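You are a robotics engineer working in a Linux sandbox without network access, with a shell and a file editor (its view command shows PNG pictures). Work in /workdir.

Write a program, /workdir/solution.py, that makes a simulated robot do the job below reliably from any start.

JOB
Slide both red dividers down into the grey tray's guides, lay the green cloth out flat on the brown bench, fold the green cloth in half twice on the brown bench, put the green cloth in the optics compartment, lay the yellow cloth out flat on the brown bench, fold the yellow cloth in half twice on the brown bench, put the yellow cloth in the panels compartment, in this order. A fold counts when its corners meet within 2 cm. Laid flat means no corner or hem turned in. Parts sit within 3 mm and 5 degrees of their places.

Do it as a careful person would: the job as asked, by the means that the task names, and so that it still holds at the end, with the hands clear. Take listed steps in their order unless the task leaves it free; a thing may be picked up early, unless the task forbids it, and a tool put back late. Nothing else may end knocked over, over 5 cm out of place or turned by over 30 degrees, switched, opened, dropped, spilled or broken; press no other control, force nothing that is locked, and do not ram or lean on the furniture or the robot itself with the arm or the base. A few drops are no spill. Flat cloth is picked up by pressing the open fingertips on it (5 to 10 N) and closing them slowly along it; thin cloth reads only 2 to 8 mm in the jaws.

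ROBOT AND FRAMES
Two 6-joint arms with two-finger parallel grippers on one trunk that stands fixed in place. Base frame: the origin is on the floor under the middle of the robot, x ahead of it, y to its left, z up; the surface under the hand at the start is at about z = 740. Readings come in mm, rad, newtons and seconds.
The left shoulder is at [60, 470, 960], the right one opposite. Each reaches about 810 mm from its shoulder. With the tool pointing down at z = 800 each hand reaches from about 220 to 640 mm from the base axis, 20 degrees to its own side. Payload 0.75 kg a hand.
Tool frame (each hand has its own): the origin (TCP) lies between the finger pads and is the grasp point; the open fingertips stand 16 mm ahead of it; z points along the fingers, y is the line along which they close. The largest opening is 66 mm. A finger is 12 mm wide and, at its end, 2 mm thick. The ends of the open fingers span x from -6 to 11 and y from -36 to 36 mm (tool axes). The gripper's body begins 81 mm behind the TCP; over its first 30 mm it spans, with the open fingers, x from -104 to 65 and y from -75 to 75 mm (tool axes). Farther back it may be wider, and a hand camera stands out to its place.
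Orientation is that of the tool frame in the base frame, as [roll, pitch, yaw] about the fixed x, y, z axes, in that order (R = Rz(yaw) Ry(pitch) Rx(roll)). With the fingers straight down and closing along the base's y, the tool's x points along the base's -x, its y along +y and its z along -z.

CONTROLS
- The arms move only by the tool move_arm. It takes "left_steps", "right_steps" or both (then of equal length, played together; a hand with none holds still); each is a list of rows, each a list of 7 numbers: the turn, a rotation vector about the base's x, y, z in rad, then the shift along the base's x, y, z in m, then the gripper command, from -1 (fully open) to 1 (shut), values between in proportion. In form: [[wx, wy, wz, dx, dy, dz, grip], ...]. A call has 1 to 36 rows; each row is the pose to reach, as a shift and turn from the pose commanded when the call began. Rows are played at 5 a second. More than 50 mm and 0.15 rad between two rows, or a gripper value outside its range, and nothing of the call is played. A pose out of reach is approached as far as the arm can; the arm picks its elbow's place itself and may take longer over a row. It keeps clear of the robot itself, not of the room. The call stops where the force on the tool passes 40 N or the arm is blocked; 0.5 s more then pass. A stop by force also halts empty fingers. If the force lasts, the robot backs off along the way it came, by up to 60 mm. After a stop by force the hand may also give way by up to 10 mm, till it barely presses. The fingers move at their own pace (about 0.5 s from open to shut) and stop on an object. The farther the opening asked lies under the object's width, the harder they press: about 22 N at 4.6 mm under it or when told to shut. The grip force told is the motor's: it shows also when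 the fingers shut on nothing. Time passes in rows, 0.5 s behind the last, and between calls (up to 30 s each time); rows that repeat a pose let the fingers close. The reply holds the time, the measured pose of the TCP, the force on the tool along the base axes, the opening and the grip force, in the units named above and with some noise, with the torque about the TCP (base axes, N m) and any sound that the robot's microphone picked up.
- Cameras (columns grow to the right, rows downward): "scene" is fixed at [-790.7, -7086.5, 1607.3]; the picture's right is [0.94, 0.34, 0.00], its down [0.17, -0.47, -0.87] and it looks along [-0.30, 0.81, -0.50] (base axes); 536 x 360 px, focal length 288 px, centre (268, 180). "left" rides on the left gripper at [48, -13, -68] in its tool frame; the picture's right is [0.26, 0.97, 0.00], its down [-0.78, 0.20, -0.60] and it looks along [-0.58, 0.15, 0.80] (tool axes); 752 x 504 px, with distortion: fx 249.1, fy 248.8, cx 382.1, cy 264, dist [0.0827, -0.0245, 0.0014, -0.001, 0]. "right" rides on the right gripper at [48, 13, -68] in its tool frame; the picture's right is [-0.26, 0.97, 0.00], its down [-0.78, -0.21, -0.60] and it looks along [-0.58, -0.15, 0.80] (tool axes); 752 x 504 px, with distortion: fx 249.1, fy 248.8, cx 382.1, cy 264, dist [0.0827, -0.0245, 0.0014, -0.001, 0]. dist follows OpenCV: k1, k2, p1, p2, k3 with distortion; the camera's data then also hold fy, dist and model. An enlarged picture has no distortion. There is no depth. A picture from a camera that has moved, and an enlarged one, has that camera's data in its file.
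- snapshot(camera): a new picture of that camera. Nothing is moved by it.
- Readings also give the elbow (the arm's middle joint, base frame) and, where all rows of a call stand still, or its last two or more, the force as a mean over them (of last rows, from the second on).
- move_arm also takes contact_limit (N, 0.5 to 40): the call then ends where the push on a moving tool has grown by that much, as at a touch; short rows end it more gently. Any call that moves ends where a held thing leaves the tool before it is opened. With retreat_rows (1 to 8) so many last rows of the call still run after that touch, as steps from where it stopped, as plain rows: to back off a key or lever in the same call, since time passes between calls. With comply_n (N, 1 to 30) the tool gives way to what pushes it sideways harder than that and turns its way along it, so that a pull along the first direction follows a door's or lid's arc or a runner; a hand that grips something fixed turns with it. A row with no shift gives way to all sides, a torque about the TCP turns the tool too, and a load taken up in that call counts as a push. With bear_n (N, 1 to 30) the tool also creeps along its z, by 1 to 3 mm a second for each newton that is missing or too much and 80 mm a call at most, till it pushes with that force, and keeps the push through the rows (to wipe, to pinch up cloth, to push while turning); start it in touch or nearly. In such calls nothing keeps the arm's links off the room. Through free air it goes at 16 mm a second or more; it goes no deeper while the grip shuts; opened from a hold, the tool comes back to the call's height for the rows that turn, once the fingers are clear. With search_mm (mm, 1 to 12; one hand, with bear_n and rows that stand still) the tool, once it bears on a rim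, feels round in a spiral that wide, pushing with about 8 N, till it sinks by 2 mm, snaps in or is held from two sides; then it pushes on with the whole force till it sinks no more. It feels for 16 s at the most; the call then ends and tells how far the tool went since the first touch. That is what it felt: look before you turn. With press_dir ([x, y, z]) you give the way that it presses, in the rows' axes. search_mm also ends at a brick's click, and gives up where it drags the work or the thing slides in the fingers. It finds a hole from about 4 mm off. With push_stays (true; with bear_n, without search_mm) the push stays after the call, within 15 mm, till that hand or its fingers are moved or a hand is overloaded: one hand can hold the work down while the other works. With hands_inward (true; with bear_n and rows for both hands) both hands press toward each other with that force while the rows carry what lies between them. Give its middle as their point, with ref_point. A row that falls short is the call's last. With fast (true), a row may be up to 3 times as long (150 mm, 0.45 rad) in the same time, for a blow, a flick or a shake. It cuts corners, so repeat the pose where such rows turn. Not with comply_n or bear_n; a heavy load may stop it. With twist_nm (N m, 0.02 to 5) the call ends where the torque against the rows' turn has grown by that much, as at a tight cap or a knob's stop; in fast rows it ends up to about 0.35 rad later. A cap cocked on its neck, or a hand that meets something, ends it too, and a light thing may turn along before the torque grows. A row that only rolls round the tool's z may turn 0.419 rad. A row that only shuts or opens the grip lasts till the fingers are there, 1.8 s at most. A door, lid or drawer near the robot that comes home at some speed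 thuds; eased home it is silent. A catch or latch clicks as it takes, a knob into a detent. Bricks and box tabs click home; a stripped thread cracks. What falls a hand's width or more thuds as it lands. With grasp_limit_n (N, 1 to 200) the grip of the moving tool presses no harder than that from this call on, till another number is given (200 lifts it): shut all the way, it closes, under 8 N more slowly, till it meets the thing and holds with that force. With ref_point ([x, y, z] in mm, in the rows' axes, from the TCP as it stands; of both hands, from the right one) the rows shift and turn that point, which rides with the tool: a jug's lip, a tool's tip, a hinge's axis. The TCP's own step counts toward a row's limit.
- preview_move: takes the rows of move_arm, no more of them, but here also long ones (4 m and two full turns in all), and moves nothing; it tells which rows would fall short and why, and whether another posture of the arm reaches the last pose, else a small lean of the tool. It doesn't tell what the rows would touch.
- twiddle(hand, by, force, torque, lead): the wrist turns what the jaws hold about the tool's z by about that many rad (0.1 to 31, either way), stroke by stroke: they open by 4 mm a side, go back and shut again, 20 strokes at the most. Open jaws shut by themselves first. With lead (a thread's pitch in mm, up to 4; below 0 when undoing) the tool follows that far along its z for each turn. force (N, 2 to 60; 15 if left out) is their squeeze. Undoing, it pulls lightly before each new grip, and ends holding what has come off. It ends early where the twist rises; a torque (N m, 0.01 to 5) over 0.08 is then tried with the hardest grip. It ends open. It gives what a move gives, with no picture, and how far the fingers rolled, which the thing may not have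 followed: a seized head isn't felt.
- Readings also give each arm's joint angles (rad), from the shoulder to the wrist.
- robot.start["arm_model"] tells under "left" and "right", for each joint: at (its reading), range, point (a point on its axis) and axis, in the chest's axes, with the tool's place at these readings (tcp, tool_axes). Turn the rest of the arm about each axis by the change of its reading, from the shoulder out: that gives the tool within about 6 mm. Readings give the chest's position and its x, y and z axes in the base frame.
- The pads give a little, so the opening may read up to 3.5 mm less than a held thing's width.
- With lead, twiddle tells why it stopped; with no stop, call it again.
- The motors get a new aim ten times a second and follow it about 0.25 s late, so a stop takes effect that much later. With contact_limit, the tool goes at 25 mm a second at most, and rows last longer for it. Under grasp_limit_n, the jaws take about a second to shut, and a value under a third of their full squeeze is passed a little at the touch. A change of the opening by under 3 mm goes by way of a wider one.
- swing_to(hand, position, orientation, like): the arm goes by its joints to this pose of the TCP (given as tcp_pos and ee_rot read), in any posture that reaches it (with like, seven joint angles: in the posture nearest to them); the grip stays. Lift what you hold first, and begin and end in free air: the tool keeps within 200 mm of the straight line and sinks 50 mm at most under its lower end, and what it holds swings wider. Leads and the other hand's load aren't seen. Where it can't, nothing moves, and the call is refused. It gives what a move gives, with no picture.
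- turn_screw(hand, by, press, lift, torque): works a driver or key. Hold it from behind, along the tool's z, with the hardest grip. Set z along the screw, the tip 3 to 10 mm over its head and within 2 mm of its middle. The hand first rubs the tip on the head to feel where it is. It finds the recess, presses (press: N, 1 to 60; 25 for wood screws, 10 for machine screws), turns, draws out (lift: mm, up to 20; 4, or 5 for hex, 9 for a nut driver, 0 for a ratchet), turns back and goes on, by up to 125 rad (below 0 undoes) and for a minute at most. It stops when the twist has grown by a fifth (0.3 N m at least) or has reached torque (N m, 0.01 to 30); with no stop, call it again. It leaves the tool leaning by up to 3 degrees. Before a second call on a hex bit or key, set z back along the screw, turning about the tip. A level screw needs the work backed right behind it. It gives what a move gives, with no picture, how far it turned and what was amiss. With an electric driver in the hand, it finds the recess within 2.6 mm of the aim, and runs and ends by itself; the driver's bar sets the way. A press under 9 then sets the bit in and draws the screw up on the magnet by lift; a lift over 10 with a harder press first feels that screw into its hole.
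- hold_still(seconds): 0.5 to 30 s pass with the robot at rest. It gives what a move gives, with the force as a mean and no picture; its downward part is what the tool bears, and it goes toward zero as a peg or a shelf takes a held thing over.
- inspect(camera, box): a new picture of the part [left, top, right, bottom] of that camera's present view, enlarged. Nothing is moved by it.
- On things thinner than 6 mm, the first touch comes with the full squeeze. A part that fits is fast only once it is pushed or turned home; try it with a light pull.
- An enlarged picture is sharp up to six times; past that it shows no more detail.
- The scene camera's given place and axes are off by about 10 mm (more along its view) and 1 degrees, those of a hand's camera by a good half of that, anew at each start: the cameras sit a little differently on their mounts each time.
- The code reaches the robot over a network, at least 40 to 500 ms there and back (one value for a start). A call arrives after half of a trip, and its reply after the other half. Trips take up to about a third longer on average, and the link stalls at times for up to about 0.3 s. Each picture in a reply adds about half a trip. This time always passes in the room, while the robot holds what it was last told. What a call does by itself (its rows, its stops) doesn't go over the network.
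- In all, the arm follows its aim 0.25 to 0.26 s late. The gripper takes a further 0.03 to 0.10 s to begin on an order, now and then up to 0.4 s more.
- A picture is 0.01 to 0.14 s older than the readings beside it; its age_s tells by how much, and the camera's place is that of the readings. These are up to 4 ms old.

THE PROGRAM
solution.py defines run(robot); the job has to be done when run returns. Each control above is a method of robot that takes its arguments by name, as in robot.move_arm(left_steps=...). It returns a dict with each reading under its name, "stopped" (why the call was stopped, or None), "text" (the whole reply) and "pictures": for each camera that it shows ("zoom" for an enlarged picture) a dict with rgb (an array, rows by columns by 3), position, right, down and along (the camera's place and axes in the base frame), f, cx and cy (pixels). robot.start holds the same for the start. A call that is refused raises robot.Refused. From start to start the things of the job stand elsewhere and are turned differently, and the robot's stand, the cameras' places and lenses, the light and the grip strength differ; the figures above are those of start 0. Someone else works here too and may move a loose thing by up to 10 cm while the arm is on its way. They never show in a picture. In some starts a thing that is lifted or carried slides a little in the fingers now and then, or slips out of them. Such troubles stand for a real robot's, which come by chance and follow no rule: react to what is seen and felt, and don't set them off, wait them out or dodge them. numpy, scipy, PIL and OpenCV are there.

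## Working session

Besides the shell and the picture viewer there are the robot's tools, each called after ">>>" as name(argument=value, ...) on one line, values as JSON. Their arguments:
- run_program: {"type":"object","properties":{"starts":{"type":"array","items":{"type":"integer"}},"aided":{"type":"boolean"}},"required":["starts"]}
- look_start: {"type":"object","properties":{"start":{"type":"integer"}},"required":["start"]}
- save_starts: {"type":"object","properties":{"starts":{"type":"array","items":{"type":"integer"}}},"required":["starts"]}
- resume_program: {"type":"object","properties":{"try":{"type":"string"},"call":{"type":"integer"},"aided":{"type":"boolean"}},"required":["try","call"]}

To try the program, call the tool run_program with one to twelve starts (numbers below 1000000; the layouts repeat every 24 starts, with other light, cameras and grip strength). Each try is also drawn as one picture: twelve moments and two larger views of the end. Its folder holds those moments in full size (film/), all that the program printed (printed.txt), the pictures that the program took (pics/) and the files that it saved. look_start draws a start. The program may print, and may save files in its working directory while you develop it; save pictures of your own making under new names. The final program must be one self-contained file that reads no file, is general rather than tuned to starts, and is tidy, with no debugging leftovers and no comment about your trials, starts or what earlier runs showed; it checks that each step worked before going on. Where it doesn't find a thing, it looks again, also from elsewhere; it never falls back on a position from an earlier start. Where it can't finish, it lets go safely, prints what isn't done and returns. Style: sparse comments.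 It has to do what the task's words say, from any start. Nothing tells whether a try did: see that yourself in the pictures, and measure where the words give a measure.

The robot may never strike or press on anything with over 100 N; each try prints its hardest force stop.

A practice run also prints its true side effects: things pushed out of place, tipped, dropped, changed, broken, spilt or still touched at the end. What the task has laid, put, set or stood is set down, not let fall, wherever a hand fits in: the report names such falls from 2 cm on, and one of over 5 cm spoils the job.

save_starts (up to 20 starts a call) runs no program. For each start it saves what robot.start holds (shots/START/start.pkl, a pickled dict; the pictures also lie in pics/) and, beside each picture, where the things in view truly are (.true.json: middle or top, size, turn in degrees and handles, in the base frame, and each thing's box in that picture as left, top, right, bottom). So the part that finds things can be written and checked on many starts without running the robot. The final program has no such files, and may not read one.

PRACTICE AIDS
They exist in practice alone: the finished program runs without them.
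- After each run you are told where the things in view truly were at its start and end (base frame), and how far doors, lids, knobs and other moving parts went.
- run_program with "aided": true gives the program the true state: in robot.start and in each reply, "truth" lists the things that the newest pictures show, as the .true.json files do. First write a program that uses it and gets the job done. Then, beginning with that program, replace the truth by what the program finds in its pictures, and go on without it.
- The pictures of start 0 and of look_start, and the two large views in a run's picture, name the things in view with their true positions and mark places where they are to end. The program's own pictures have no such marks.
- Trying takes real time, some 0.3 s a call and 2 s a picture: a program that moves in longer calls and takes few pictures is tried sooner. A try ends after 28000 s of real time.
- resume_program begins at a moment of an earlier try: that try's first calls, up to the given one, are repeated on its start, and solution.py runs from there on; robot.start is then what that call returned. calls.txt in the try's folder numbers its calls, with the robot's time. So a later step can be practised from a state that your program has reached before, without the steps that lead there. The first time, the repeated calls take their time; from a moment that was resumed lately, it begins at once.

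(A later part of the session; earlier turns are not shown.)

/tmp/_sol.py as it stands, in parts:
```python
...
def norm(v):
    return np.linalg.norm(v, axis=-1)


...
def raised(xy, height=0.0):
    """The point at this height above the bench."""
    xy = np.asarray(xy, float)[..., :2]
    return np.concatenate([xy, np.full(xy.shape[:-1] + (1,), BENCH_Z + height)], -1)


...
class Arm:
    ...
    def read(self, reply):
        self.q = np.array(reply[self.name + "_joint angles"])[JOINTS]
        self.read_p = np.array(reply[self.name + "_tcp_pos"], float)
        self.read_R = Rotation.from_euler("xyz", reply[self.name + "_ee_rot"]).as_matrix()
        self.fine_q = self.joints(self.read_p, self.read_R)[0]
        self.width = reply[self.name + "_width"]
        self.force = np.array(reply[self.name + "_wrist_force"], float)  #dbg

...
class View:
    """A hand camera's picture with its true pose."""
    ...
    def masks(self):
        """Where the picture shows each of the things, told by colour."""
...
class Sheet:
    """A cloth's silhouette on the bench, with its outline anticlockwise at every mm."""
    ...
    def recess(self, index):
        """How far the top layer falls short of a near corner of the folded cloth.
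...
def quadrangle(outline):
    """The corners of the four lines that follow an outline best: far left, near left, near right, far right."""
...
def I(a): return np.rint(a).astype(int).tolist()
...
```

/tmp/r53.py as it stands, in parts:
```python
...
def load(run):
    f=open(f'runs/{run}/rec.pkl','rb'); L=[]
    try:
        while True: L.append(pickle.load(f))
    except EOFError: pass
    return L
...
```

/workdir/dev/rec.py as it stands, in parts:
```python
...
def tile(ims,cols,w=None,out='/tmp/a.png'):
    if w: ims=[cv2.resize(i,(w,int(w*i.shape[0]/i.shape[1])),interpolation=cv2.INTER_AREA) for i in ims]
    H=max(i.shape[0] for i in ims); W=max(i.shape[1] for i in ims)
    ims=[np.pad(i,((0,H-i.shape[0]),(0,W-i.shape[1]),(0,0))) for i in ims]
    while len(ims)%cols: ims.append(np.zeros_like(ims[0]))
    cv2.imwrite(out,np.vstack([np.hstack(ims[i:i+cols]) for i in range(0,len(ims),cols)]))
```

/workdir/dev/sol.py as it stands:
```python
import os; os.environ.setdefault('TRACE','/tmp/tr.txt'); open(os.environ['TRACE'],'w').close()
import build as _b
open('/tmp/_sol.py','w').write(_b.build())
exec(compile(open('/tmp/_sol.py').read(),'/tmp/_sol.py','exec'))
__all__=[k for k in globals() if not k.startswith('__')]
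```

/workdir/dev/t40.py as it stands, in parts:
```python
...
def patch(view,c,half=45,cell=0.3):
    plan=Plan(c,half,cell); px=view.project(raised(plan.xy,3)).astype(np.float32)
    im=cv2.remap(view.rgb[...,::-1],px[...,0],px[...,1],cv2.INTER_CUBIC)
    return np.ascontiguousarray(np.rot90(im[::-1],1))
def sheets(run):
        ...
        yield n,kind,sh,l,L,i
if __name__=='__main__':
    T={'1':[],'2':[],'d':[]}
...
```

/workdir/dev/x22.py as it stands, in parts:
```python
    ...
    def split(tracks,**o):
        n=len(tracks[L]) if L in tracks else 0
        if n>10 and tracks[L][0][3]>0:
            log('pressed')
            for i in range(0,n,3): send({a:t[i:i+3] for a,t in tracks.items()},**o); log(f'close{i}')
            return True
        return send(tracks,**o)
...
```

View /tmp/a.png

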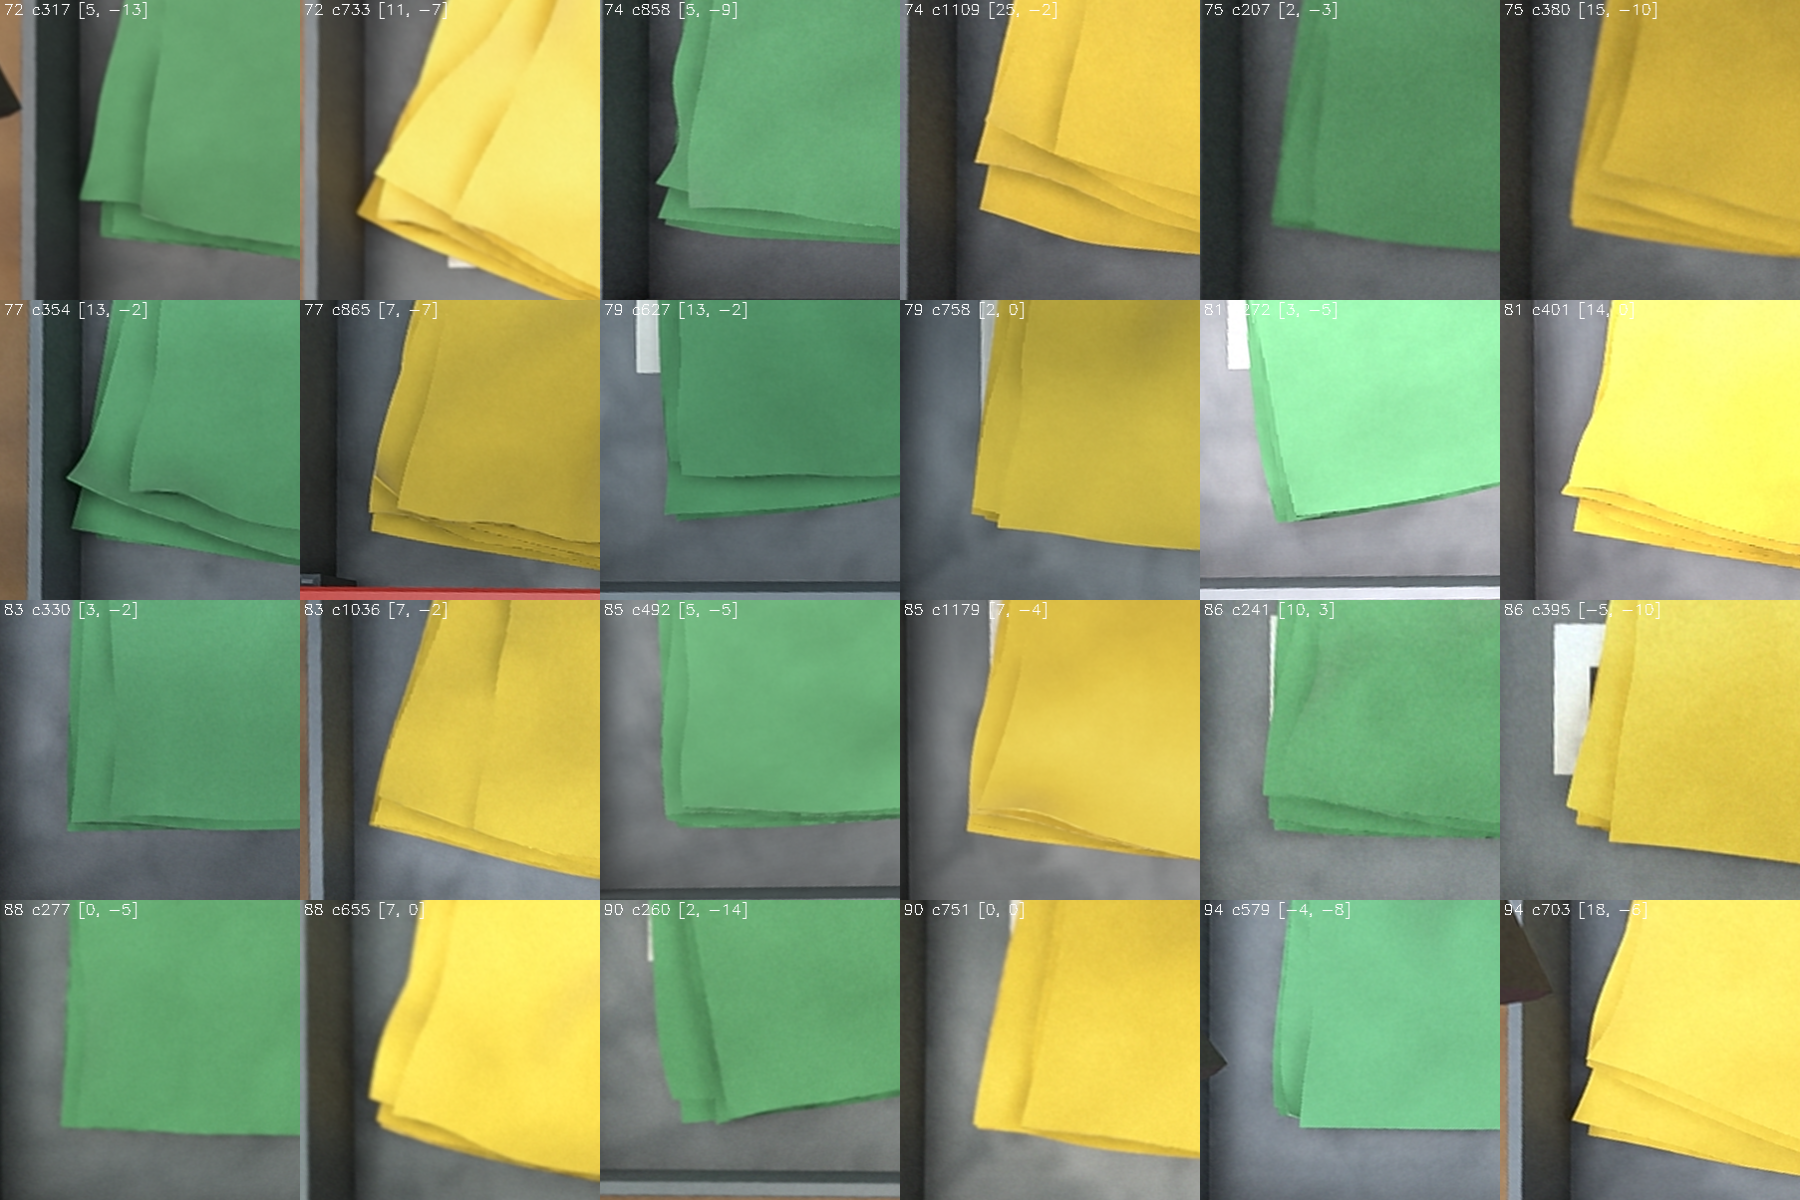

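View /tmp/b.png

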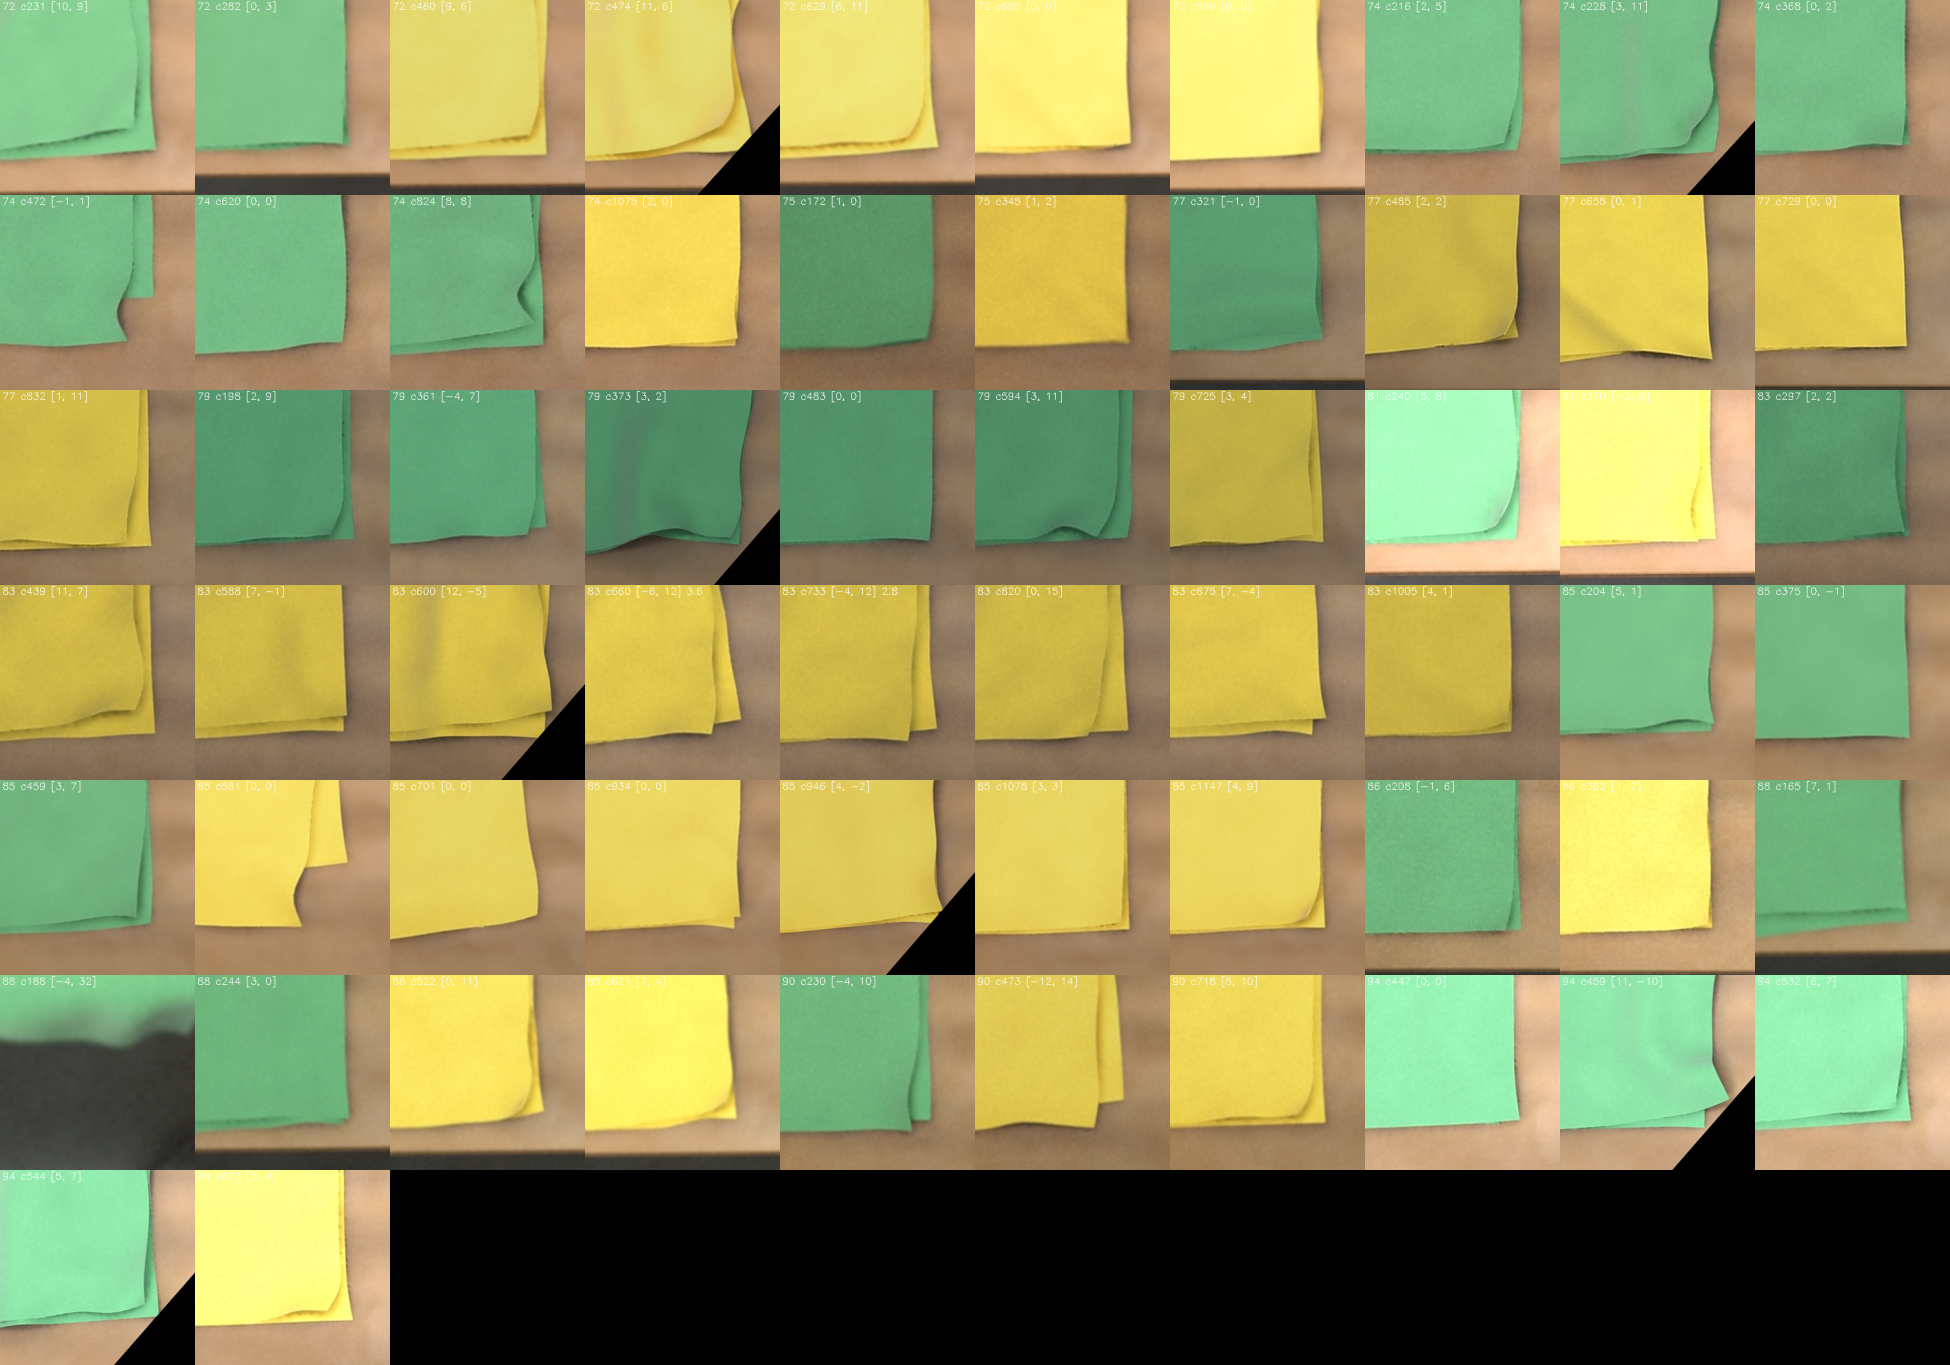

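```bash
cd /workdir; cat > dev/t41.py <<'E'
import glob,re,sys
for d in sorted(glob.glob('/workdir/runs/10[0-7]*/out.txt')):
    L=[re.sub(r'np.float64\(([^)]*)\)',r'\1',l) for l in open(d).read().splitlines()]
    for i,l in enumerate(L):
        if l.endswith('RES F1'):
            f1=L[i-1]; o=[]
            for x in L[i+1:i+40]:
                if "took [('r'" in x: o.append('w'+re.search(r"\('r', ([-\d.]+), (-?\d+), ([\d.]+)",x).group(0)[6:].replace(' ',''))
                if 'closed' in x: o.append(x.split('closed')[1].replace(' ','').strip('[]()').replace('],',']'))
                if 'FAIL' in x: o.append(x.split('FAIL')[1][:22]); break
                if 'RES' in x: o.append(re.sub(r'.*recess','rec',x)[:8]+' '+' '.join(re.findall(r'planar \d+',x))); break
            print(d.split('/')[-2].replace('_start',':'),re.search(r'c\d+',l).group(0),re.sub(r'.*recess ','',f1).replace(' ','').replace('notruth',''),*o)
E
python dev/t41.py | cut -c1-150
```

```text
106:49 c348 [8,9]L[-7,-8,3]R[4,4,3] -3.7,-4.6,5.7]4.2 rec [13] planar 14
106:49 c491 [3,11]L[-3,-1,0]R[-3,11,9] -4.3,-3.6,5.3]6.4 rec [11] planar 17
106:53 c326 [2,11]L[-3,-2,0]R[10,-6,0] -1.5,-6.1,4.0]4.3  the lower half has mo
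106:53 c418 [6,6]L[4,-2,11]R[3,7,1] -5.3,-3.5,3.5]6.7 rec [9]  planar 9
106:53 c858 [5,0]L[-1,-5,1]R[-4,-1,1] -4.1,-6.3,4.2]6.7 rec [11] planar 13
106:53 c1072 [10,1]L[4,-6,11]R[15,-6,2] -3.4,-4.0,5.1]3.4 rec [18] planar 18
106:57 c473 [5,0]L[1,-5,11]R[4,-6,1] -4.6,-3.9,2.9]7.7 [980s c4 
106:57 c653 [0,8]L[3,6,11]R[4,6,1] -3.6,-2.1,4.5]5.9 rec [9]  planar 12
106:59 c345 [0,3]L[3,-1,0]R[2,0,10] -0.4,-3.6,9.9]2.0 rec [27] planar 21
106:59 c564 [0,3]L[-3,0,3]R[1,0,15] -0.1,-1.8,6.2]2.2 rec [23] planar 17
106:59 c870 [1,7]L[-5,0,3]R[6,4,2] -4.6,-6.1,3.8]2.2 rec [1]  planar 8
106:59 c1038 [5,8]L[4,3,8]R[1,8,1] -0.8,-2.3,8.9]1.6 [1981s c 
106:60 c205 [0,6]L[1,3,2]R[5,7,1] -1.0,0.3,4.3]2.5 rec [7]  planar 6
106:60 c415 [2,5]L[-2,-1,7]R[2,-7,0] -3.8,-2.9,2.7]8.0 rec [13] planar 24
106:62 c535 [6,0]L[-1,-8,1]R[-2,-8,3] -2.2,-3.4,4.4]6.8 rec [24] planar 23
106:62 c658 [1,9]L[0,1,10]R[3,-10,0] -3.9,-6.9,3.6]1.3  the lower half has mo
106:62 c892 [1,5]L[-1,-1,4]R[3,3,15] -2.0,-4.1,4.7]4.6 rec [21] planar 15
106:62 c1058 [8,2]L[6,-4,0]R[2,2,5] -4.7,-3.1,5.0]4.2 rec [13] planar 22
106:63 c232 [1,4]L[2,7,5]R[-2,5,4] -5.2,-1.3,4.1]7.6 rec [9]  planar 11
106:63 c506 [8,3]L[2,-3,1]R[0,5,1] -0.1,-0.8,7.6]2.0  the way is out of the
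106:63 c721 [1,6]L[3,4,3]R[-1,7,9] -4.4,-2.1,3.6]6.2 rec [14] planar 11
106:65 c242 [3,6]L[2,-3,1]R[4,2,1] -1.6,-3.8,6.8]1.9 rec [31] planar 44
106:65 c509 [2,5]L[-2,-4,3]R[2,0,4] -6.5,-3.6,1.4]2.4 rec [13] planar 11
106:65 c706 [2,5]L[-3,-1,5]R[0,3,5] -3.5,-4.9,3.6]7.2 rec [13] planar 10
106:67 c212 [3,4]L[0,-4,1]R[4,-1,0] -2.9,-3.9,2.4]8.7 rec [20] planar 16
106:67 c444 [1,2]L[-10,-5,0]R[0,3,10] 2.8,1.6,3.0]2.3 rec [19] planar 30
106:67 c620 [2,0]L[1,0,0]R[-6,1,1] -1.3,-2.8,1.4]1.7 rec [8]  planar 6
106:67 c849 [1,3]L[-1,4,4]R[0,-4,1] -3.0,-4.2,6.3]3.5 rec [11] planar 11
106:68 c216 [1,11]L[3,4,7]R[-2,10,10] -1.6,-0.7,6.0]2.0 rec [14] planar 11
106:68 c443 [3,6]L[-1,-2,4]R[0,5,7] 5.4,-1.3,9.6]2.0 rec [8]  planar 10
107:72 c282 [5,3] -3.2,-3.0,7.8]3.2 rec [14] 
107:72 c460 [2,11] -2.1,-1.7,3.6]5.0  the hand has taken on
107:72 c698 [8,1] -4.9,-6.1,5.5]6.6 rec [5]  
107:72 c890 [3,1] -0.5,-2.0,2.8]2.2 rec [20] 
107:74 c216 [7,6] -4.1,-2.2,2.3]2.2  the hand has taken on
107:74 c620 [3,1] -3.4,-0.0,2.7]7.7 rec [21] 
107:74 c824 [1,11] -2.6,-2.0,4.4]7.7 rec [7]  
107:74 c1075 [4,2] -2.0,-4.0,2.4]7.0 rec [16] 
107:75 c172 [4,1] 0.1,-4.8,4.4]3.8 rec [4]  
107:75 c345 [6,2] -3.3,-0.7,3.2]7.7 rec [7]  
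107:77 c321 [1,2] -3.0,-5.5,1.8]7.9 rec [10] 
107:77 c729 [9,1] -4.3,-3.5,2.7]8.2 rec [16] 
107:77 c832 [7,11] -4.7,-5.6,3.5]5.1 rec [14] 
107:79 c198 [2,9] -3.3,-4.8,2.5]5.3 [454s c2 
107:79 c361 [2,8] -4.6,-4.7,2.7]1.1  the hand has taken on
107:79 c483 [3,0] -1.2,-4.4,5.7]4.0 rec [18] 
107:79 c594 [3,11] -2.7,-3.2,5.2]3.3 rec [7]  
107:79 c725 [0,5] -4.2,-3.7,4.0]3.5 rec [8]  
107:81 c240 [4,10] -2.0,-6.6,6.5]4.1 rec [11] 
107:81 c370 [7,9] -3.7,-3.3,9.1]2.1 rec [12] 
107:83 c297 [4,3] -2.4,-1.4,2.9]8.3 rec [5]  
107:83 c588 [9,7] -4.3,-1.9,2.3]7.4  the hand has taken on
107:83 c875 [9,8] -2.9,-3.9,2.7]7.9 rec [16] 
107:83 c1005 [4,4] -1.6,-2.3,6.8]4.3 rec [8]  
107:85 c375 [10,1] -2.1,-2.5,3.2]8.6 rec [20] 
107:85 c459 [1,8] -1.3,-3.8,2.8]5.0 rec [13] 
107:85 c934 [3,0] -2.9,-4.2,4.6]3.6  the hand has taken on
107:85 c946 [4,5] -4.4,-1.8,1.7]1.7  the lower half has mo
107:85 c1147 [2,10] -3.7,-2.3,3.7]6.3 rec [14] 
107:86 c208 [2,6] -2.0,-4.4,5.3]6.6 rec [7]  
107:86 c362 [4,2] -2.1,-8.9,7.2]5.1 rec [11] 
107:88 c165 [5,7] -2.4,-3.2,2.9]6.6  the lower half has mo
107:88 c244 [0,2] -1.7,-2.5,3.1]7.9 rec [7]  
107:88 c621 [1,8] -3.6,-4.7,3.1]8.5 rec [10] 
107:90 c230 [3,11] -2.7,-4.5,2.5]7.3 rec [14] 
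107:90 c718 [2,11] -1.6,-3.6,2.2]6.0 rec [11] 
107:94 c447 [5,0] -3.0,-3.9,2.9]3.8  the hand has taken on
107:94 c532 [3,9] -2.4,-0.9,1.0]7.0  the hand has taken on
107:94 c544 [3,8] 1.4,-1.2,9.8]1.9 rec [12] 
107:94 c673 [2,10] -5.2,-2.6,1.8]1.9 rec [12] 
```

```bash
cd /workdir; sed -i "s/took \[('r'\" in x/took [('l'\" in x/; s/\\\\('r', (\[-/\\\\('l', ([-/" dev/t41.py; python dev/t41.py | cut -c1-150 | awk '{print}' | sed 's/ the hand has taken on/ONE/' | sort -t w -k2 | awk '{printf "%s\n",$0}' | cut -c1-125; grep -A14 'c447 ' runs/107_start94/out.txt | cut -c1-200 | head -30
```

```text
107:79 c361 [2,8] -4.6,-4.7,2.7]1.1 w1.1,0,0.13 ONE
107:83 c588 [9,7] -4.3,-1.9,2.3]7.4 w1.1,0,0.13 ONE
107:74 c216 [7,6] -4.1,-2.2,2.3]2.2 w1.3,0,0.13 ONE
106:62 c658 [1,9]L[0,1,10]R[3,-10,0] -3.9,-6.9,3.6]1.3 w1.3,0,0.2  the lower half has mo
106:57 c473 [5,0]L[1,-5,11]R[4,-6,1] -4.6,-3.9,2.9]7.7 w1.6,-179,0.13 [980s c4 
107:72 c460 [2,11] -2.1,-1.7,3.6]5.0 w1.6,0,0.13 ONE
107:94 c447 [5,0] -3.0,-3.9,2.9]3.8 w1.6,0,0.13 ONE
107:94 c532 [3,9] -2.4,-0.9,1.0]7.0 w1.6,0,0.13 ONE
106:59 c1038 [5,8]L[4,3,8]R[1,8,1] -0.8,-2.3,8.9]1.6 w1.6,0,0.13 [1981s c 
106:53 c1072 [10,1]L[4,-6,11]R[15,-6,2] -3.4,-4.0,5.1]3.4 w1.7,-178,0.13 rec [18] planar 18
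107:85 c946 [4,5] -4.4,-1.8,1.7]1.7 w1.7,0,0.13  the lower half has mo
107:85 c934 [3,0] -2.9,-4.2,4.6]3.6 w1.7,0,0.13 ONE
106:67 c620 [2,0]L[1,0,0]R[-6,1,1] -1.3,-2.8,1.4]1.7 w1.7,0,0.13 rec [8]  planar 6
106:53 c326 [2,11]L[-3,-2,0]R[10,-6,0] -1.5,-6.1,4.0]4.3 w1.7,0,0.2  the lower half has mo
107:72 c282 [5,3] -3.2,-3.0,7.8]3.2 w1.8,-1,0.13 rec [14] 
107:79 c198 [2,9] -3.3,-4.8,2.5]5.3 w1.8,0,0.13 [454s c2 
107:83 c875 [9,8] -2.9,-3.9,2.7]7.9 w1.8,0,0.13 rec [16] 
107:79 c594 [3,11] -2.7,-3.2,5.2]3.3 w1.8,0,0.13 rec [7]  
107:88 c165 [5,7] -2.4,-3.2,2.9]6.6 w1.8,1,0.13  the lower half has mo
106:62 c535 [6,0]L[-1,-8,1]R[-2,-8,3] -2.2,-3.4,4.4]6.8 w1.8,178,0.13 rec [24] planar 23
106:65 c706 [2,5]L[-3,-1,5]R[0,3,5] -3.5,-4.9,3.6]7.2 w1.9,-1,0.13 rec [13] planar 10
106:65 c242 [3,6]L[2,-3,1]R[4,2,1] -1.6,-3.8,6.8]1.9 w1.9,-179,0.13 rec [31] planar 44
107:94 c544 [3,8] 1.4,-1.2,9.8]1.9 w1.9,1,0.13 rec [12] 
107:94 c673 [2,10] -5.2,-2.6,1.8]1.9 w1.9,1,0.13 rec [12] 
107:74 c824 [1,11] -2.6,-2.0,4.4]7.7 w1.9,1,0.13 rec [7]  
107:74 c620 [3,1] -3.4,-0.0,2.7]7.7 w1.9,2,0.13 rec [21] 
107:72 c698 [8,1] -4.9,-6.1,5.5]6.6 w2.0,-1,0.13 rec [5]  
106:67 c212 [3,4]L[0,-4,1]R[4,-1,0] -2.9,-3.9,2.4]8.7 w2.0,-179,0.13 rec [20] planar 16
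107:77 c321 [1,2] -3.0,-5.5,1.8]7.9 w2.0,0,0.13 rec [10] 
107:81 c240 [4,10] -2.0,-6.6,6.5]4.1 w2.0,0,0.13 rec [11] 
107:86 c362 [4,2] -2.1,-8.9,7.2]5.1 w2.0,0,0.13 rec [11] 
107:90 c718 [2,11] -1.6,-3.6,2.2]6.0 w2.0,0,0.13 rec [11] 
106:67 c849 [1,3]L[-1,4,4]R[0,-4,1] -3.0,-4.2,6.3]3.5 w2.0,0,0.13 rec [11] planar 11
107:81 c370 [7,9] -3.7,-3.3,9.1]2.1 w2.0,0,0.13 rec [12] 
107:85 c459 [1,8] -1.3,-3.8,2.8]5.0 w2.0,0,0.13 rec [13] 
106:49 c348 [8,9]L[-7,-8,3]R[4,4,3] -3.7,-4.6,5.7]4.2 w2.0,0,0.13 rec [13] planar 14
106:62 c1058 [8,2]L[6,-4,0]R[2,2,5] -4.7,-3.1,5.0]4.2 w2.0,0,0.13 rec [13] planar 22
107:85 c1147 [2,10] -3.7,-2.3,3.7]6.3 w2.0,0,0.13 rec [14] 
106:68 c216 [1,11]L[3,4,7]R[-2,10,10] -1.6,-0.7,6.0]2.0 w2.0,0,0.13 rec [14] planar 11
107:79 c483 [3,0] -1.2,-4.4,5.7]4.0 w2.0,0,0.13 rec [18] 
107:85 c375 [10,1] -2.1,-2.5,3.2]8.6 w2.0,0,0.13 rec [20] 
106:62 c892 [1,5]L[-1,-1,4]R[3,3,15] -2.0,-4.1,4.7]4.6 w2.0,0,0.13 rec [21] planar 15
107:83 c297 [4,3] -2.4,-1.4,2.9]8.3 w2.0,0,0.13 rec [5]  
107:83 c1005 [4,4] -1.6,-2.3,6.8]4.3 w2.0,0,0.13 rec [8]  
106:68 c443 [3,6]L[-1,-2,4]R[0,5,7] 5.4,-1.3,9.6]2.0 w2.0,0,0.13 rec [8]  planar 10
106:57 c653 [0,8]L[3,6,11]R[4,6,1] -3.6,-2.1,4.5]5.9 w2.0,0,0.13 rec [9]  planar 12
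107:90 c230 [3,11] -2.7,-4.5,2.5]7.3 w2.0,1,0.13 rec [14] 
107:79 c725 [0,5] -4.2,-3.7,4.0]3.5 w2.0,1,0.13 rec [8]  
106:63 c721 [1,6]L[3,4,3]R[-1,7,9] -4.4,-2.1,3.6]6.2 w2.0,179,0.13 rec [14] planar 11
106:59 c345 [0,3]L[3,-1,0]R[2,0,10] -0.4,-3.6,9.9]2.0 w2.0,179,0.13 rec [27] planar 21
107:77 c832 [7,11] -4.7,-5.6,3.5]5.1 w2.0,2,0.13 rec [14] 
106:63 c506 [8,3]L[2,-3,1]R[0,5,1] -0.1,-0.8,7.6]2.0 w2.1,-179,0.13  the way is out of the
107:88 c621 [1,8] -3.6,-4.7,3.1]8.5 w2.1,0,0.13 rec [10] 
106:60 c415 [2,5]L[-2,-1,7]R[2,-7,0] -3.8,-2.9,2.7]8.0 w2.1,0,0.13 rec [13] planar 24
107:77 c729 [9,1] -4.3,-3.5,2.7]8.2 w2.1,0,0.13 rec [16] 
107:75 c172 [4,1] 0.1,-4.8,4.4]3.8 w2.1,0,0.13 rec [4]  
107:75 c345 [6,2] -3.3,-0.7,3.2]7.7 w2.1,0,0.13 rec [7]  
107:88 c244 [0,2] -1.7,-2.5,3.1]7.9 w2.1,0,0.13 rec [7]  
106:63 c232 [1,4]L[2,7,5]R[-2,5,4] -5.2,-1.3,4.1]7.6 w2.1,0,0.13 rec [9]  planar 11
107:74 c1075 [4,2] -2.0,-4.0,2.4]7.0 w2.2,-1,0.13 rec [16] 
106:49 c491 [3,11]L[-3,-1,0]R[-3,11,9] -4.3,-3.6,5.3]6.4 w2.2,-178,0.13 rec [11] planar 17
106:59 c870 [1,7]L[-5,0,3]R[6,4,2] -4.6,-6.1,3.8]2.2 w2.2,-179,0.13 rec [1]  planar 8
107:72 c890 [3,1] -0.5,-2.0,2.8]2.2 w2.2,0,0.13 rec [20] 
106:59 c564 [0,3]L[-3,0,3]R[1,0,15] -0.1,-1.8,6.2]2.2 w2.2,179,0.13 rec [23] planar 17
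107:86 c208 [2,6] -2.0,-4.4,5.3]6.6 w2.3,0,0.13 rec [7]  
106:67 c444 [1,2]L[-10,-5,0]R[0,3,10] 2.8,1.6,3.0]2.3 w2.3,179,0.13 rec [19] planar 30
106:53 c418 [6,6]L[4,-2,11]R[3,7,1] -5.3,-3.5,3.5]6.7 w2.4,-179,0.13 rec [9]  planar 9
106:65 c509 [2,5]L[-2,-4,3]R[2,0,4] -6.5,-3.6,1.4]2.4 w2.4,0,0.13 rec [13] planar 11
106:53 c858 [5,0]L[-1,-5,1]R[-4,-1,1] -4.1,-6.3,4.2]6.7 w2.4,179,0.13 rec [11] planar 13
106:60 c205 [0,6]L[1,3,2]R[5,7,1] -1.0,0.3,4.3]2.5 w2.5,0,0.13 rec [7]  planar 6
[965s c447 r1802] look green area 0.509 sure 1.00 sides [129. 268. 131. 264.] gaps [10.4  4.9  3.9  2.2] [[407, 245], [277, 245], [278, -23], [409, -18]]
[965s c447 r1802]    truth no truth
[965s c447 r1802] RES folded? 1 [-2, 6, 0, 2] [10, 5, 4, 2] worst 2 -5.18 recess [5, 0] no truth
[965s c447 r1802] RES F1
[970s c449 r1806] motion [-0.74 -0.11] -0.06 0.42 56
[977s c452 r1817] closed [([-3.0, -3.9, 2.9], 3.8)]
[978s c453 r1820] took [('l', 1.6, 0, 0.13)]
[983s c455 r1827] FAIL the hand has taken one layer only < second_fold
[989s c459 r1832] look green area 0.495 sure 1.00 sides [132. 256. 129. 261.] gaps [10.9  5.   4.5  3.1] [[409, 248], [277, 247], [281, -9], [410, -13]]
[989s c459 r1832]    truth no truth
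[989s c459 r1832] RES folded? 1 [1, -6, -2, -1] [11, 5, 4, 3] worst 0 -4.78 recess [5, 13] no truth
[989s c459 r1832] RES undone 2 no truth
[989s c459 r1832] pair 0.22 [([314.0, 216.0], 44, 0.5), ([308.0, 19.0], 44, 0.29)]
[1004s c465 r1854] STOP stopped in row 7 (right hand): the held thing left the tool; the commanded pose is now the measured one
[1006s c466 r1860] closed [([-0.7, -4.6, 2.5], 1.9), ([-3.1, 3.8, 4.1], 1.9)]
[1008s c467 r1864] took [('l', 1.9, -13, 0.3), ('r', 1.9, 68, 0.3)]
[1012s c468 r1871] lifted 1 [ -3. -10.  72.] 190.4 1.9 1.9
[1014s c470 r1875] stretch 191.94 190.31 1.9 1.9
```

```bash
cd /workdir; cat src/p4_cell.py | sed -n 1,146p; grep -n "COMPARTMENT_HALF =\|TRAY_FLOOR =\|DIVIDER_HALF =\|TRAY_HALF\|def compartments" -A1 src/*.py | head -30
```

```text
TRAVEL_HEIGHT = 110.0
OVERVIEWS = (0, 4, 7, 8)


def survey_pose(arm, x, y, z, yaw, lean):
    tip = vec(x, y * arm.side, z)
    bearing = arm.bearing(tip)
    return tip, tool_rotation(bearing + arm.side * yaw, lean * direction(bearing))


def compartments(tray):
    """The middles of the two large compartments, the nearer one first."""
    return tray.centre[:2] + np.outer([-1, 1], tray.R[:2, 0]) * np.sign(tray.R[0, 0]) * COMPARTMENT_OFFSET


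class Cell(Motion):
    """The robot at its bench: looking, and getting about safely."""

    def __init__(self, robot):
        super().__init__(robot)
        self.scene = None

    def snap(self, arm, around=None):
        """A picture of the arm's camera; given points, only the part that holds them, enlarged."""
        box = None
        if around is not None:
            blank = View(self.robot.start["pictures"][arm.name], arm)
            blank.told = arm.read_p + arm.read_R @ arm.told_mount[0], arm.read_R @ arm.told_mount[1]
            blank.place()
            pixels, size = blank.project(around), np.array(blank.rgb.shape[1::-1])
            zoom = np.clip((size / np.ptp(pixels, axis=0)).min(), 1, 5)
            corner = np.clip((pixels.min(0) + pixels.max(0) - size / zoom) / 2, 0, size - size / zoom)
            box = [int(c) for c in np.r_[corner, corner + size / zoom]] if zoom > 1.3 else None
        reply = self.robot.inspect(camera=arm.name, box=box) if box else self.robot.snapshot(camera=arm.name)
        if not box:
            arm.follow(reply["pictures"][arm.name])
        view = View(reply["pictures"]["zoom" if box else arm.name], arm)
        trace_view(view, reply, "zoom" if box else "snap")  #dbg
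        return view

    def survey(self):
        """Looks round from several postures and fits the scene and the arms' errors."""
        views = []
        for shift in (0.0, 0.3):
            for x, y, z, yaw, lean in SURVEY_POSES:
                self.move({arm: [survey_pose(arm, x, y, z, yaw - shift, lean)] for arm in self.arms}, rest=1)
                views += [self.snap(arm) for arm in self.arms]
            try:
                self.scene = Scene(self.arms, views)
            except Failure as failure:
                print(failure)
                continue
            if self.scene.misfit < 0.0015 and self.scene.support > 0.6:
                views = [view for i, view in enumerate(views[-2 * len(SURVEY_POSES):]) if i // 2 in OVERVIEWS]
                for view in views:
                    view.place()
                return views
        raise Failure("the bench and the tray couldn't be measured")

    def rest_pose(self, arm):
        tip = vec(330, 330 * arm.side, BENCH_Z + 240)
        return tip, tool_rotation(arm.bearing(tip))

    def park(self, arm):
        if norm(arm.tip - self.rest_pose(arm)[0]) > 30:
            self.go({arm: self.rest_pose(arm)})

    def route(self, arm, tip, R, *opening, height=TRAVEL_HEIGHT):
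        """Waypoints that rise to a safe height, cross, and come down to the pose."""
        here, now = arm.pose
        path, level = [], BENCH_Z + height
        if norm(tip[:2] - here[:2]) > 40 or norm(rotvec(R @ now.T)) > 0.5:
            if here[2] < level - 10:
                path.append((raised(here, height), now))
            if tip[2] < level - 10:
                path.append((raised(tip, height), R, *opening))
        return path + [(tip, R, *opening)]

    def travel(self, goals, height, **options):
        """Moves the hands together, or one after the other where their ways cross."""
        routes = {arm: self.route(arm, *goal, height=height) for arm, goal in goals.items()}
        plans = [routes] + [routes | {late: [late.pose] * len(routes[early]) + routes[late]}
                            for early, late in permutations(routes, 2)]
        for plan in plans[:-1]:
            with suppress(Failure):
                return self.move(plan, **options)
        return self.move(plans[-1], **options)

    def go(self, goals, height=TRAVEL_HEIGHT, **options):
        if not self.travel(goals, height, **options):
            trace("go stopped")  #dbg
            self.move({arm: [(arm.tip + [25 * (stand_gap(*arm.pose) < 20), 0, 30], arm.pose[1])] for arm in goals})
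            if not self.travel(goals, height + 30, **options):
                raise Failure("an arm is blocked on its way")

    def viewpoint(self, arm, target, height=430.0, back=230.0):
        """A pose with the camera this high and about this far back, the target clear of the fingers."""
        sight = unit(vec(-0.27, 0.11 * arm.side, 0.96))
        for extra in range(0, 500, 20):
            way = direction(arm.bearing(target))
            eye = raised(target[:2] - way * (back + extra), height)
            pitch = np.arctan2(back + extra, eye[2] - target[2]) - np.arctan2(-sight[0], sight[2])
            R = tool_rotation(heading(way), pitch * way) @ rot(vec(np.arcsin(sight[1]), 0, 0))
            tip = eye + R @ (TIP - arm.mount[0])
            if arm.ease(tip, R) > 0.3:
                return tip, R
            if norm(eye[:2] - arm.shoulder[:2]) < 330:
                break
        return self.rest_pose(arm)

    def let_go(self):
        """Opens both hands where they are and draws them up and back."""
        for arm in self.arms:
            if arm.opening < 25:
                self.set_opening({arm: 28}, rows=2)
        self.go({arm: (*self.rest_pose(arm), MAX_OPENING) for arm in self.arms})

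    def look_round(self):
        """Pictures of the whole working part of the bench."""
        views = []
        for x, y, z, yaw, lean in (SURVEY_POSES[i] for i in OVERVIEWS):
            self.go({arm: survey_pose(arm, x, y, z, yaw, lean) + (MAX_OPENING,) for arm in self.arms}, rest=1)
            views += [self.snap(arm) for arm in self.arms]
        self.scene.track_tray(views, self.scene.sketch_tray(views))
        return views

    def look_into_tray(self):
        """Two pictures from over the tray's middle, facing either way across it."""
        arm, views = self.right, []
        for _ in range(3):
            for way in sorted((1, -1), key=lambda way: way * (arm.pose[1][:, 0] @ self.scene.tray.R[:, 1])):
                facing = way * self.scene.tray.R[:2, 1]
                tip = raised(self.scene.tray.centre[:2] - 50 * facing - 13 * across(facing), 150)
                R = arm.reaching(tip, heading(facing), lean=-0.15 * facing)
                if R is None:
                    raise Failure("the tray is out of reach")
                self.go({arm: (tip, R, MAX_OPENING)}, rest=1)
                views.append(self.snap(arm))
            if self.scene.track_tray(views[-2:]) < 15:
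                break
        return views[-2:]

    def look_at_compartment(self, middle):
        arm = self.right
        self.go({arm: (*self.viewpoint(arm, raised(middle), height=300, back=60), MAX_OPENING)}, rest=1)
        return self.snap(arm, ring(middle, 130))
src/p0_base.py:15:TRAY_HALF = np.array([201.0, 94.0, 17.0])
src/p0_base.py:16:TRAY_FLOOR = BENCH_Z + 4
src/p0_base.py-17-SLOT_OFFSET = 20.7
--
src/p0_base.py:19:COMPARTMENT_HALF = np.array([85.0, 90.0])
src/p0_base.py:20:DIVIDER_HALF = np.array([89.5, 6.0, 22.0])
src/p0_base.py-21-MAX_OPENING = 66.0
--
src/p3_survey.py:72:        wood = woodiness(plan, views, TRAY_HALF[2], ("wood",)) * (self.bench.clearance(plan.xy) < -15)
src/p3_survey.py-73-        offsets, best = Plan((0, 0), 246, 6).xy, (-np.inf,)
--
src/p3_survey.py:75:            gap = Box(np.zeros(3), rot_z(yaw), TRAY_HALF).clearance(offsets)
src/p3_survey.py-76-            score = cv2.filter2D(wood, -1, (gap < 30) - 2.0 * (gap < 0), borderType=cv2.BORDER_CONSTANT)
--
src/p3_survey.py:79:        return Box(raised(best[1], TRAY_HALF[2]), rot_z(best[2]), TRAY_HALF)
src/p3_survey.py-80-
--
src/p4_cell.py:11:def compartments(tray):
src/p4_cell.py-12-    """The middles of the two large compartments, the nearer one first."""
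```

```bash
cd /workdir/dev; cat > t42.py <<'E'
from t40 import *
D=[]
for d in sorted(glob.glob('/workdir/runs/10[67]*')):
    run=d.split('/')[-1]
    try:
        for n,kind,sh,l,L,i in sheets(run):
            m=re.search(r'(\[\[0, 0, .*\]\]) planar (\d+)',l)
            for v in sh.views: v.masks(); 
            D.append(dict(run=run,n=n,kind=kind,colour=sh.colour,outline=sh.outline,cover=sh.cover,line=l,truth=m and (eval(m.group(1)),int(m.group(2))),
                 views=[dict(file=v.file,K=v.K,dist=v.dist,p=v.p,R=v.R,mask=np.packbits(v.masks()[sh.colour]),shape=v.rgb.shape) for v in sh.views]))
    except Exception as e: print(run,repr(e))
pickle.dump(D,open('/tmp/D.pkl','wb')); print(len(D))
E
python t42.py; cat > t43.py <<'E'
from t40 import *
def get(kinds):
    for d in pickle.load(open('/tmp/D.pkl','rb')):
        if d['kind'] not in kinds: continue
        sh=Sheet.__new__(Sheet); sh.outline,sh.colour,sh.cover,sh.views=d['outline'],d['colour'],d['cover'],[]
        for w in d['views']:
            v=View.__new__(View); v.K,v.dist,v.p,v.R=w['K'],w['dist'],w['p'],w['R']; v.rgb=cv2.imread(w['file'])[...,::-1].copy()
            v.known_masks={d['colour']:np.unpackbits(w['mask'])[:w['shape'][0]*w['shape'][1]].reshape(w['shape'][:2])>0}; sh.views.append(v)
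        yield d,sh
if __name__=='__main__':
    T=[]
    for d,sh in get('d'):
        q=quadrangle(sh.outline); v=sh.views[0]
        im=patch(v,q[1]+[28,-28],45,0.4).astype(np.float32); s=np.log(im.sum(2)+20)
        hp=cv2.GaussianBlur(s,(0,0),1.5)-cv2.GaussianBlur(s,(0,0),6)
        o=cv2.cvtColor(np.clip(128+hp*4000,0,255).astype(np.uint8),cv2.COLOR_GRAY2BGR)
        cv2.putText(o,f"{d['run'][1:3]}:{d['run'][9:]} c{d['n']} r{sh.recess(1):.0f} {d['truth'][1] if d['truth'] else ''}",(3,14),0,0.5,(0,0,255),1); T.append(o)
        print(d['run'],d['n'],v.rgb.shape,round(norm(v.p-raised(q[1]))/v.K[0,0],2),I(v.p-raised(q[1])))
    rec.tile(T,8)
E
python t43.py | paste - - | head -20
```

```text
200
106_start49 386 (503, 752, 3) 0.64 [8, -84, 300]	106_start49 531 (503, 752, 3) 0.62 [-13, -78, 301]
106_start57 691 (503, 752, 3) 0.65 [-15, -123, 300]	106_start59 909 (503, 752, 3) 0.56 [41, -29, 301]
106_start60 244 (503, 752, 3) 0.62 [1, -104, 301]	106_start60 453 (503, 752, 3) 0.63 [-39, -114, 300]
106_start63 270 (503, 752, 3) 0.63 [-11, -83, 301]	106_start63 760 (503, 752, 3) 0.62 [-3, -84, 303]
106_start65 547 (503, 752, 3) 0.63 [-5, -116, 303]	106_start65 745 (503, 752, 3) 0.65 [-17, -104, 306]
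106_start67 657 (503, 752, 3) 0.62 [24, -70, 300]	106_start67 887 (503, 752, 3) 0.63 [-63, -118, 305]
106_start68 254 (503, 752, 3) 0.61 [22, -81, 301]	106_start68 481 (503, 752, 3) 0.62 [-25, -104, 303]
107_start72 317 (503, 752, 3) 0.62 [2, -126, 302]	107_start72 733 (503, 752, 3) 0.65 [-100, -131, 304]
107_start74 858 (503, 752, 3) 0.61 [21, -123, 302]	107_start74 1109 (503, 752, 3) 0.62 [-38, -133, 305]
107_start75 207 (503, 752, 3) 0.61 [-11, -110, 301]	107_start75 380 (503, 752, 3) 0.62 [-1, -100, 305]
107_start77 354 (503, 752, 3) 0.64 [-9, -111, 301]	107_start77 865 (503, 752, 3) 0.61 [-33, -102, 305]
107_start79 627 (503, 752, 3) 0.61 [13, -67, 302]	107_start79 758 (503, 752, 3) 0.6 [-2, -76, 305]
107_start81 272 (503, 752, 3) 0.61 [16, -73, 301]	107_start81 401 (503, 752, 3) 0.61 [-48, -102, 306]
107_start83 330 (503, 752, 3) 0.57 [1, -61, 301]	107_start83 1036 (503, 752, 3) 0.59 [-20, -82, 302]
107_start85 492 (503, 752, 3) 0.62 [17, -96, 300]	107_start85 1179 (503, 752, 3) 0.63 [1, -92, 304]
107_start86 241 (503, 752, 3) 0.63 [-14, -84, 301]	107_start86 395 (503, 752, 3) 0.61 [-58, -81, 306]
107_start88 277 (503, 752, 3) 0.61 [9, -102, 301]	107_start88 655 (503, 752, 3) 0.62 [-72, -129, 304]
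107_start90 260 (503, 752, 3) 0.62 [21, -88, 301]	107_start90 751 (503, 752, 3) 0.64 [-3, -94, 305]
107_start94 579 (503, 752, 3) 0.6 [12, -112, 300]	107_start94 703 (503, 752, 3) 0.64 [-36, -137, 305]
```

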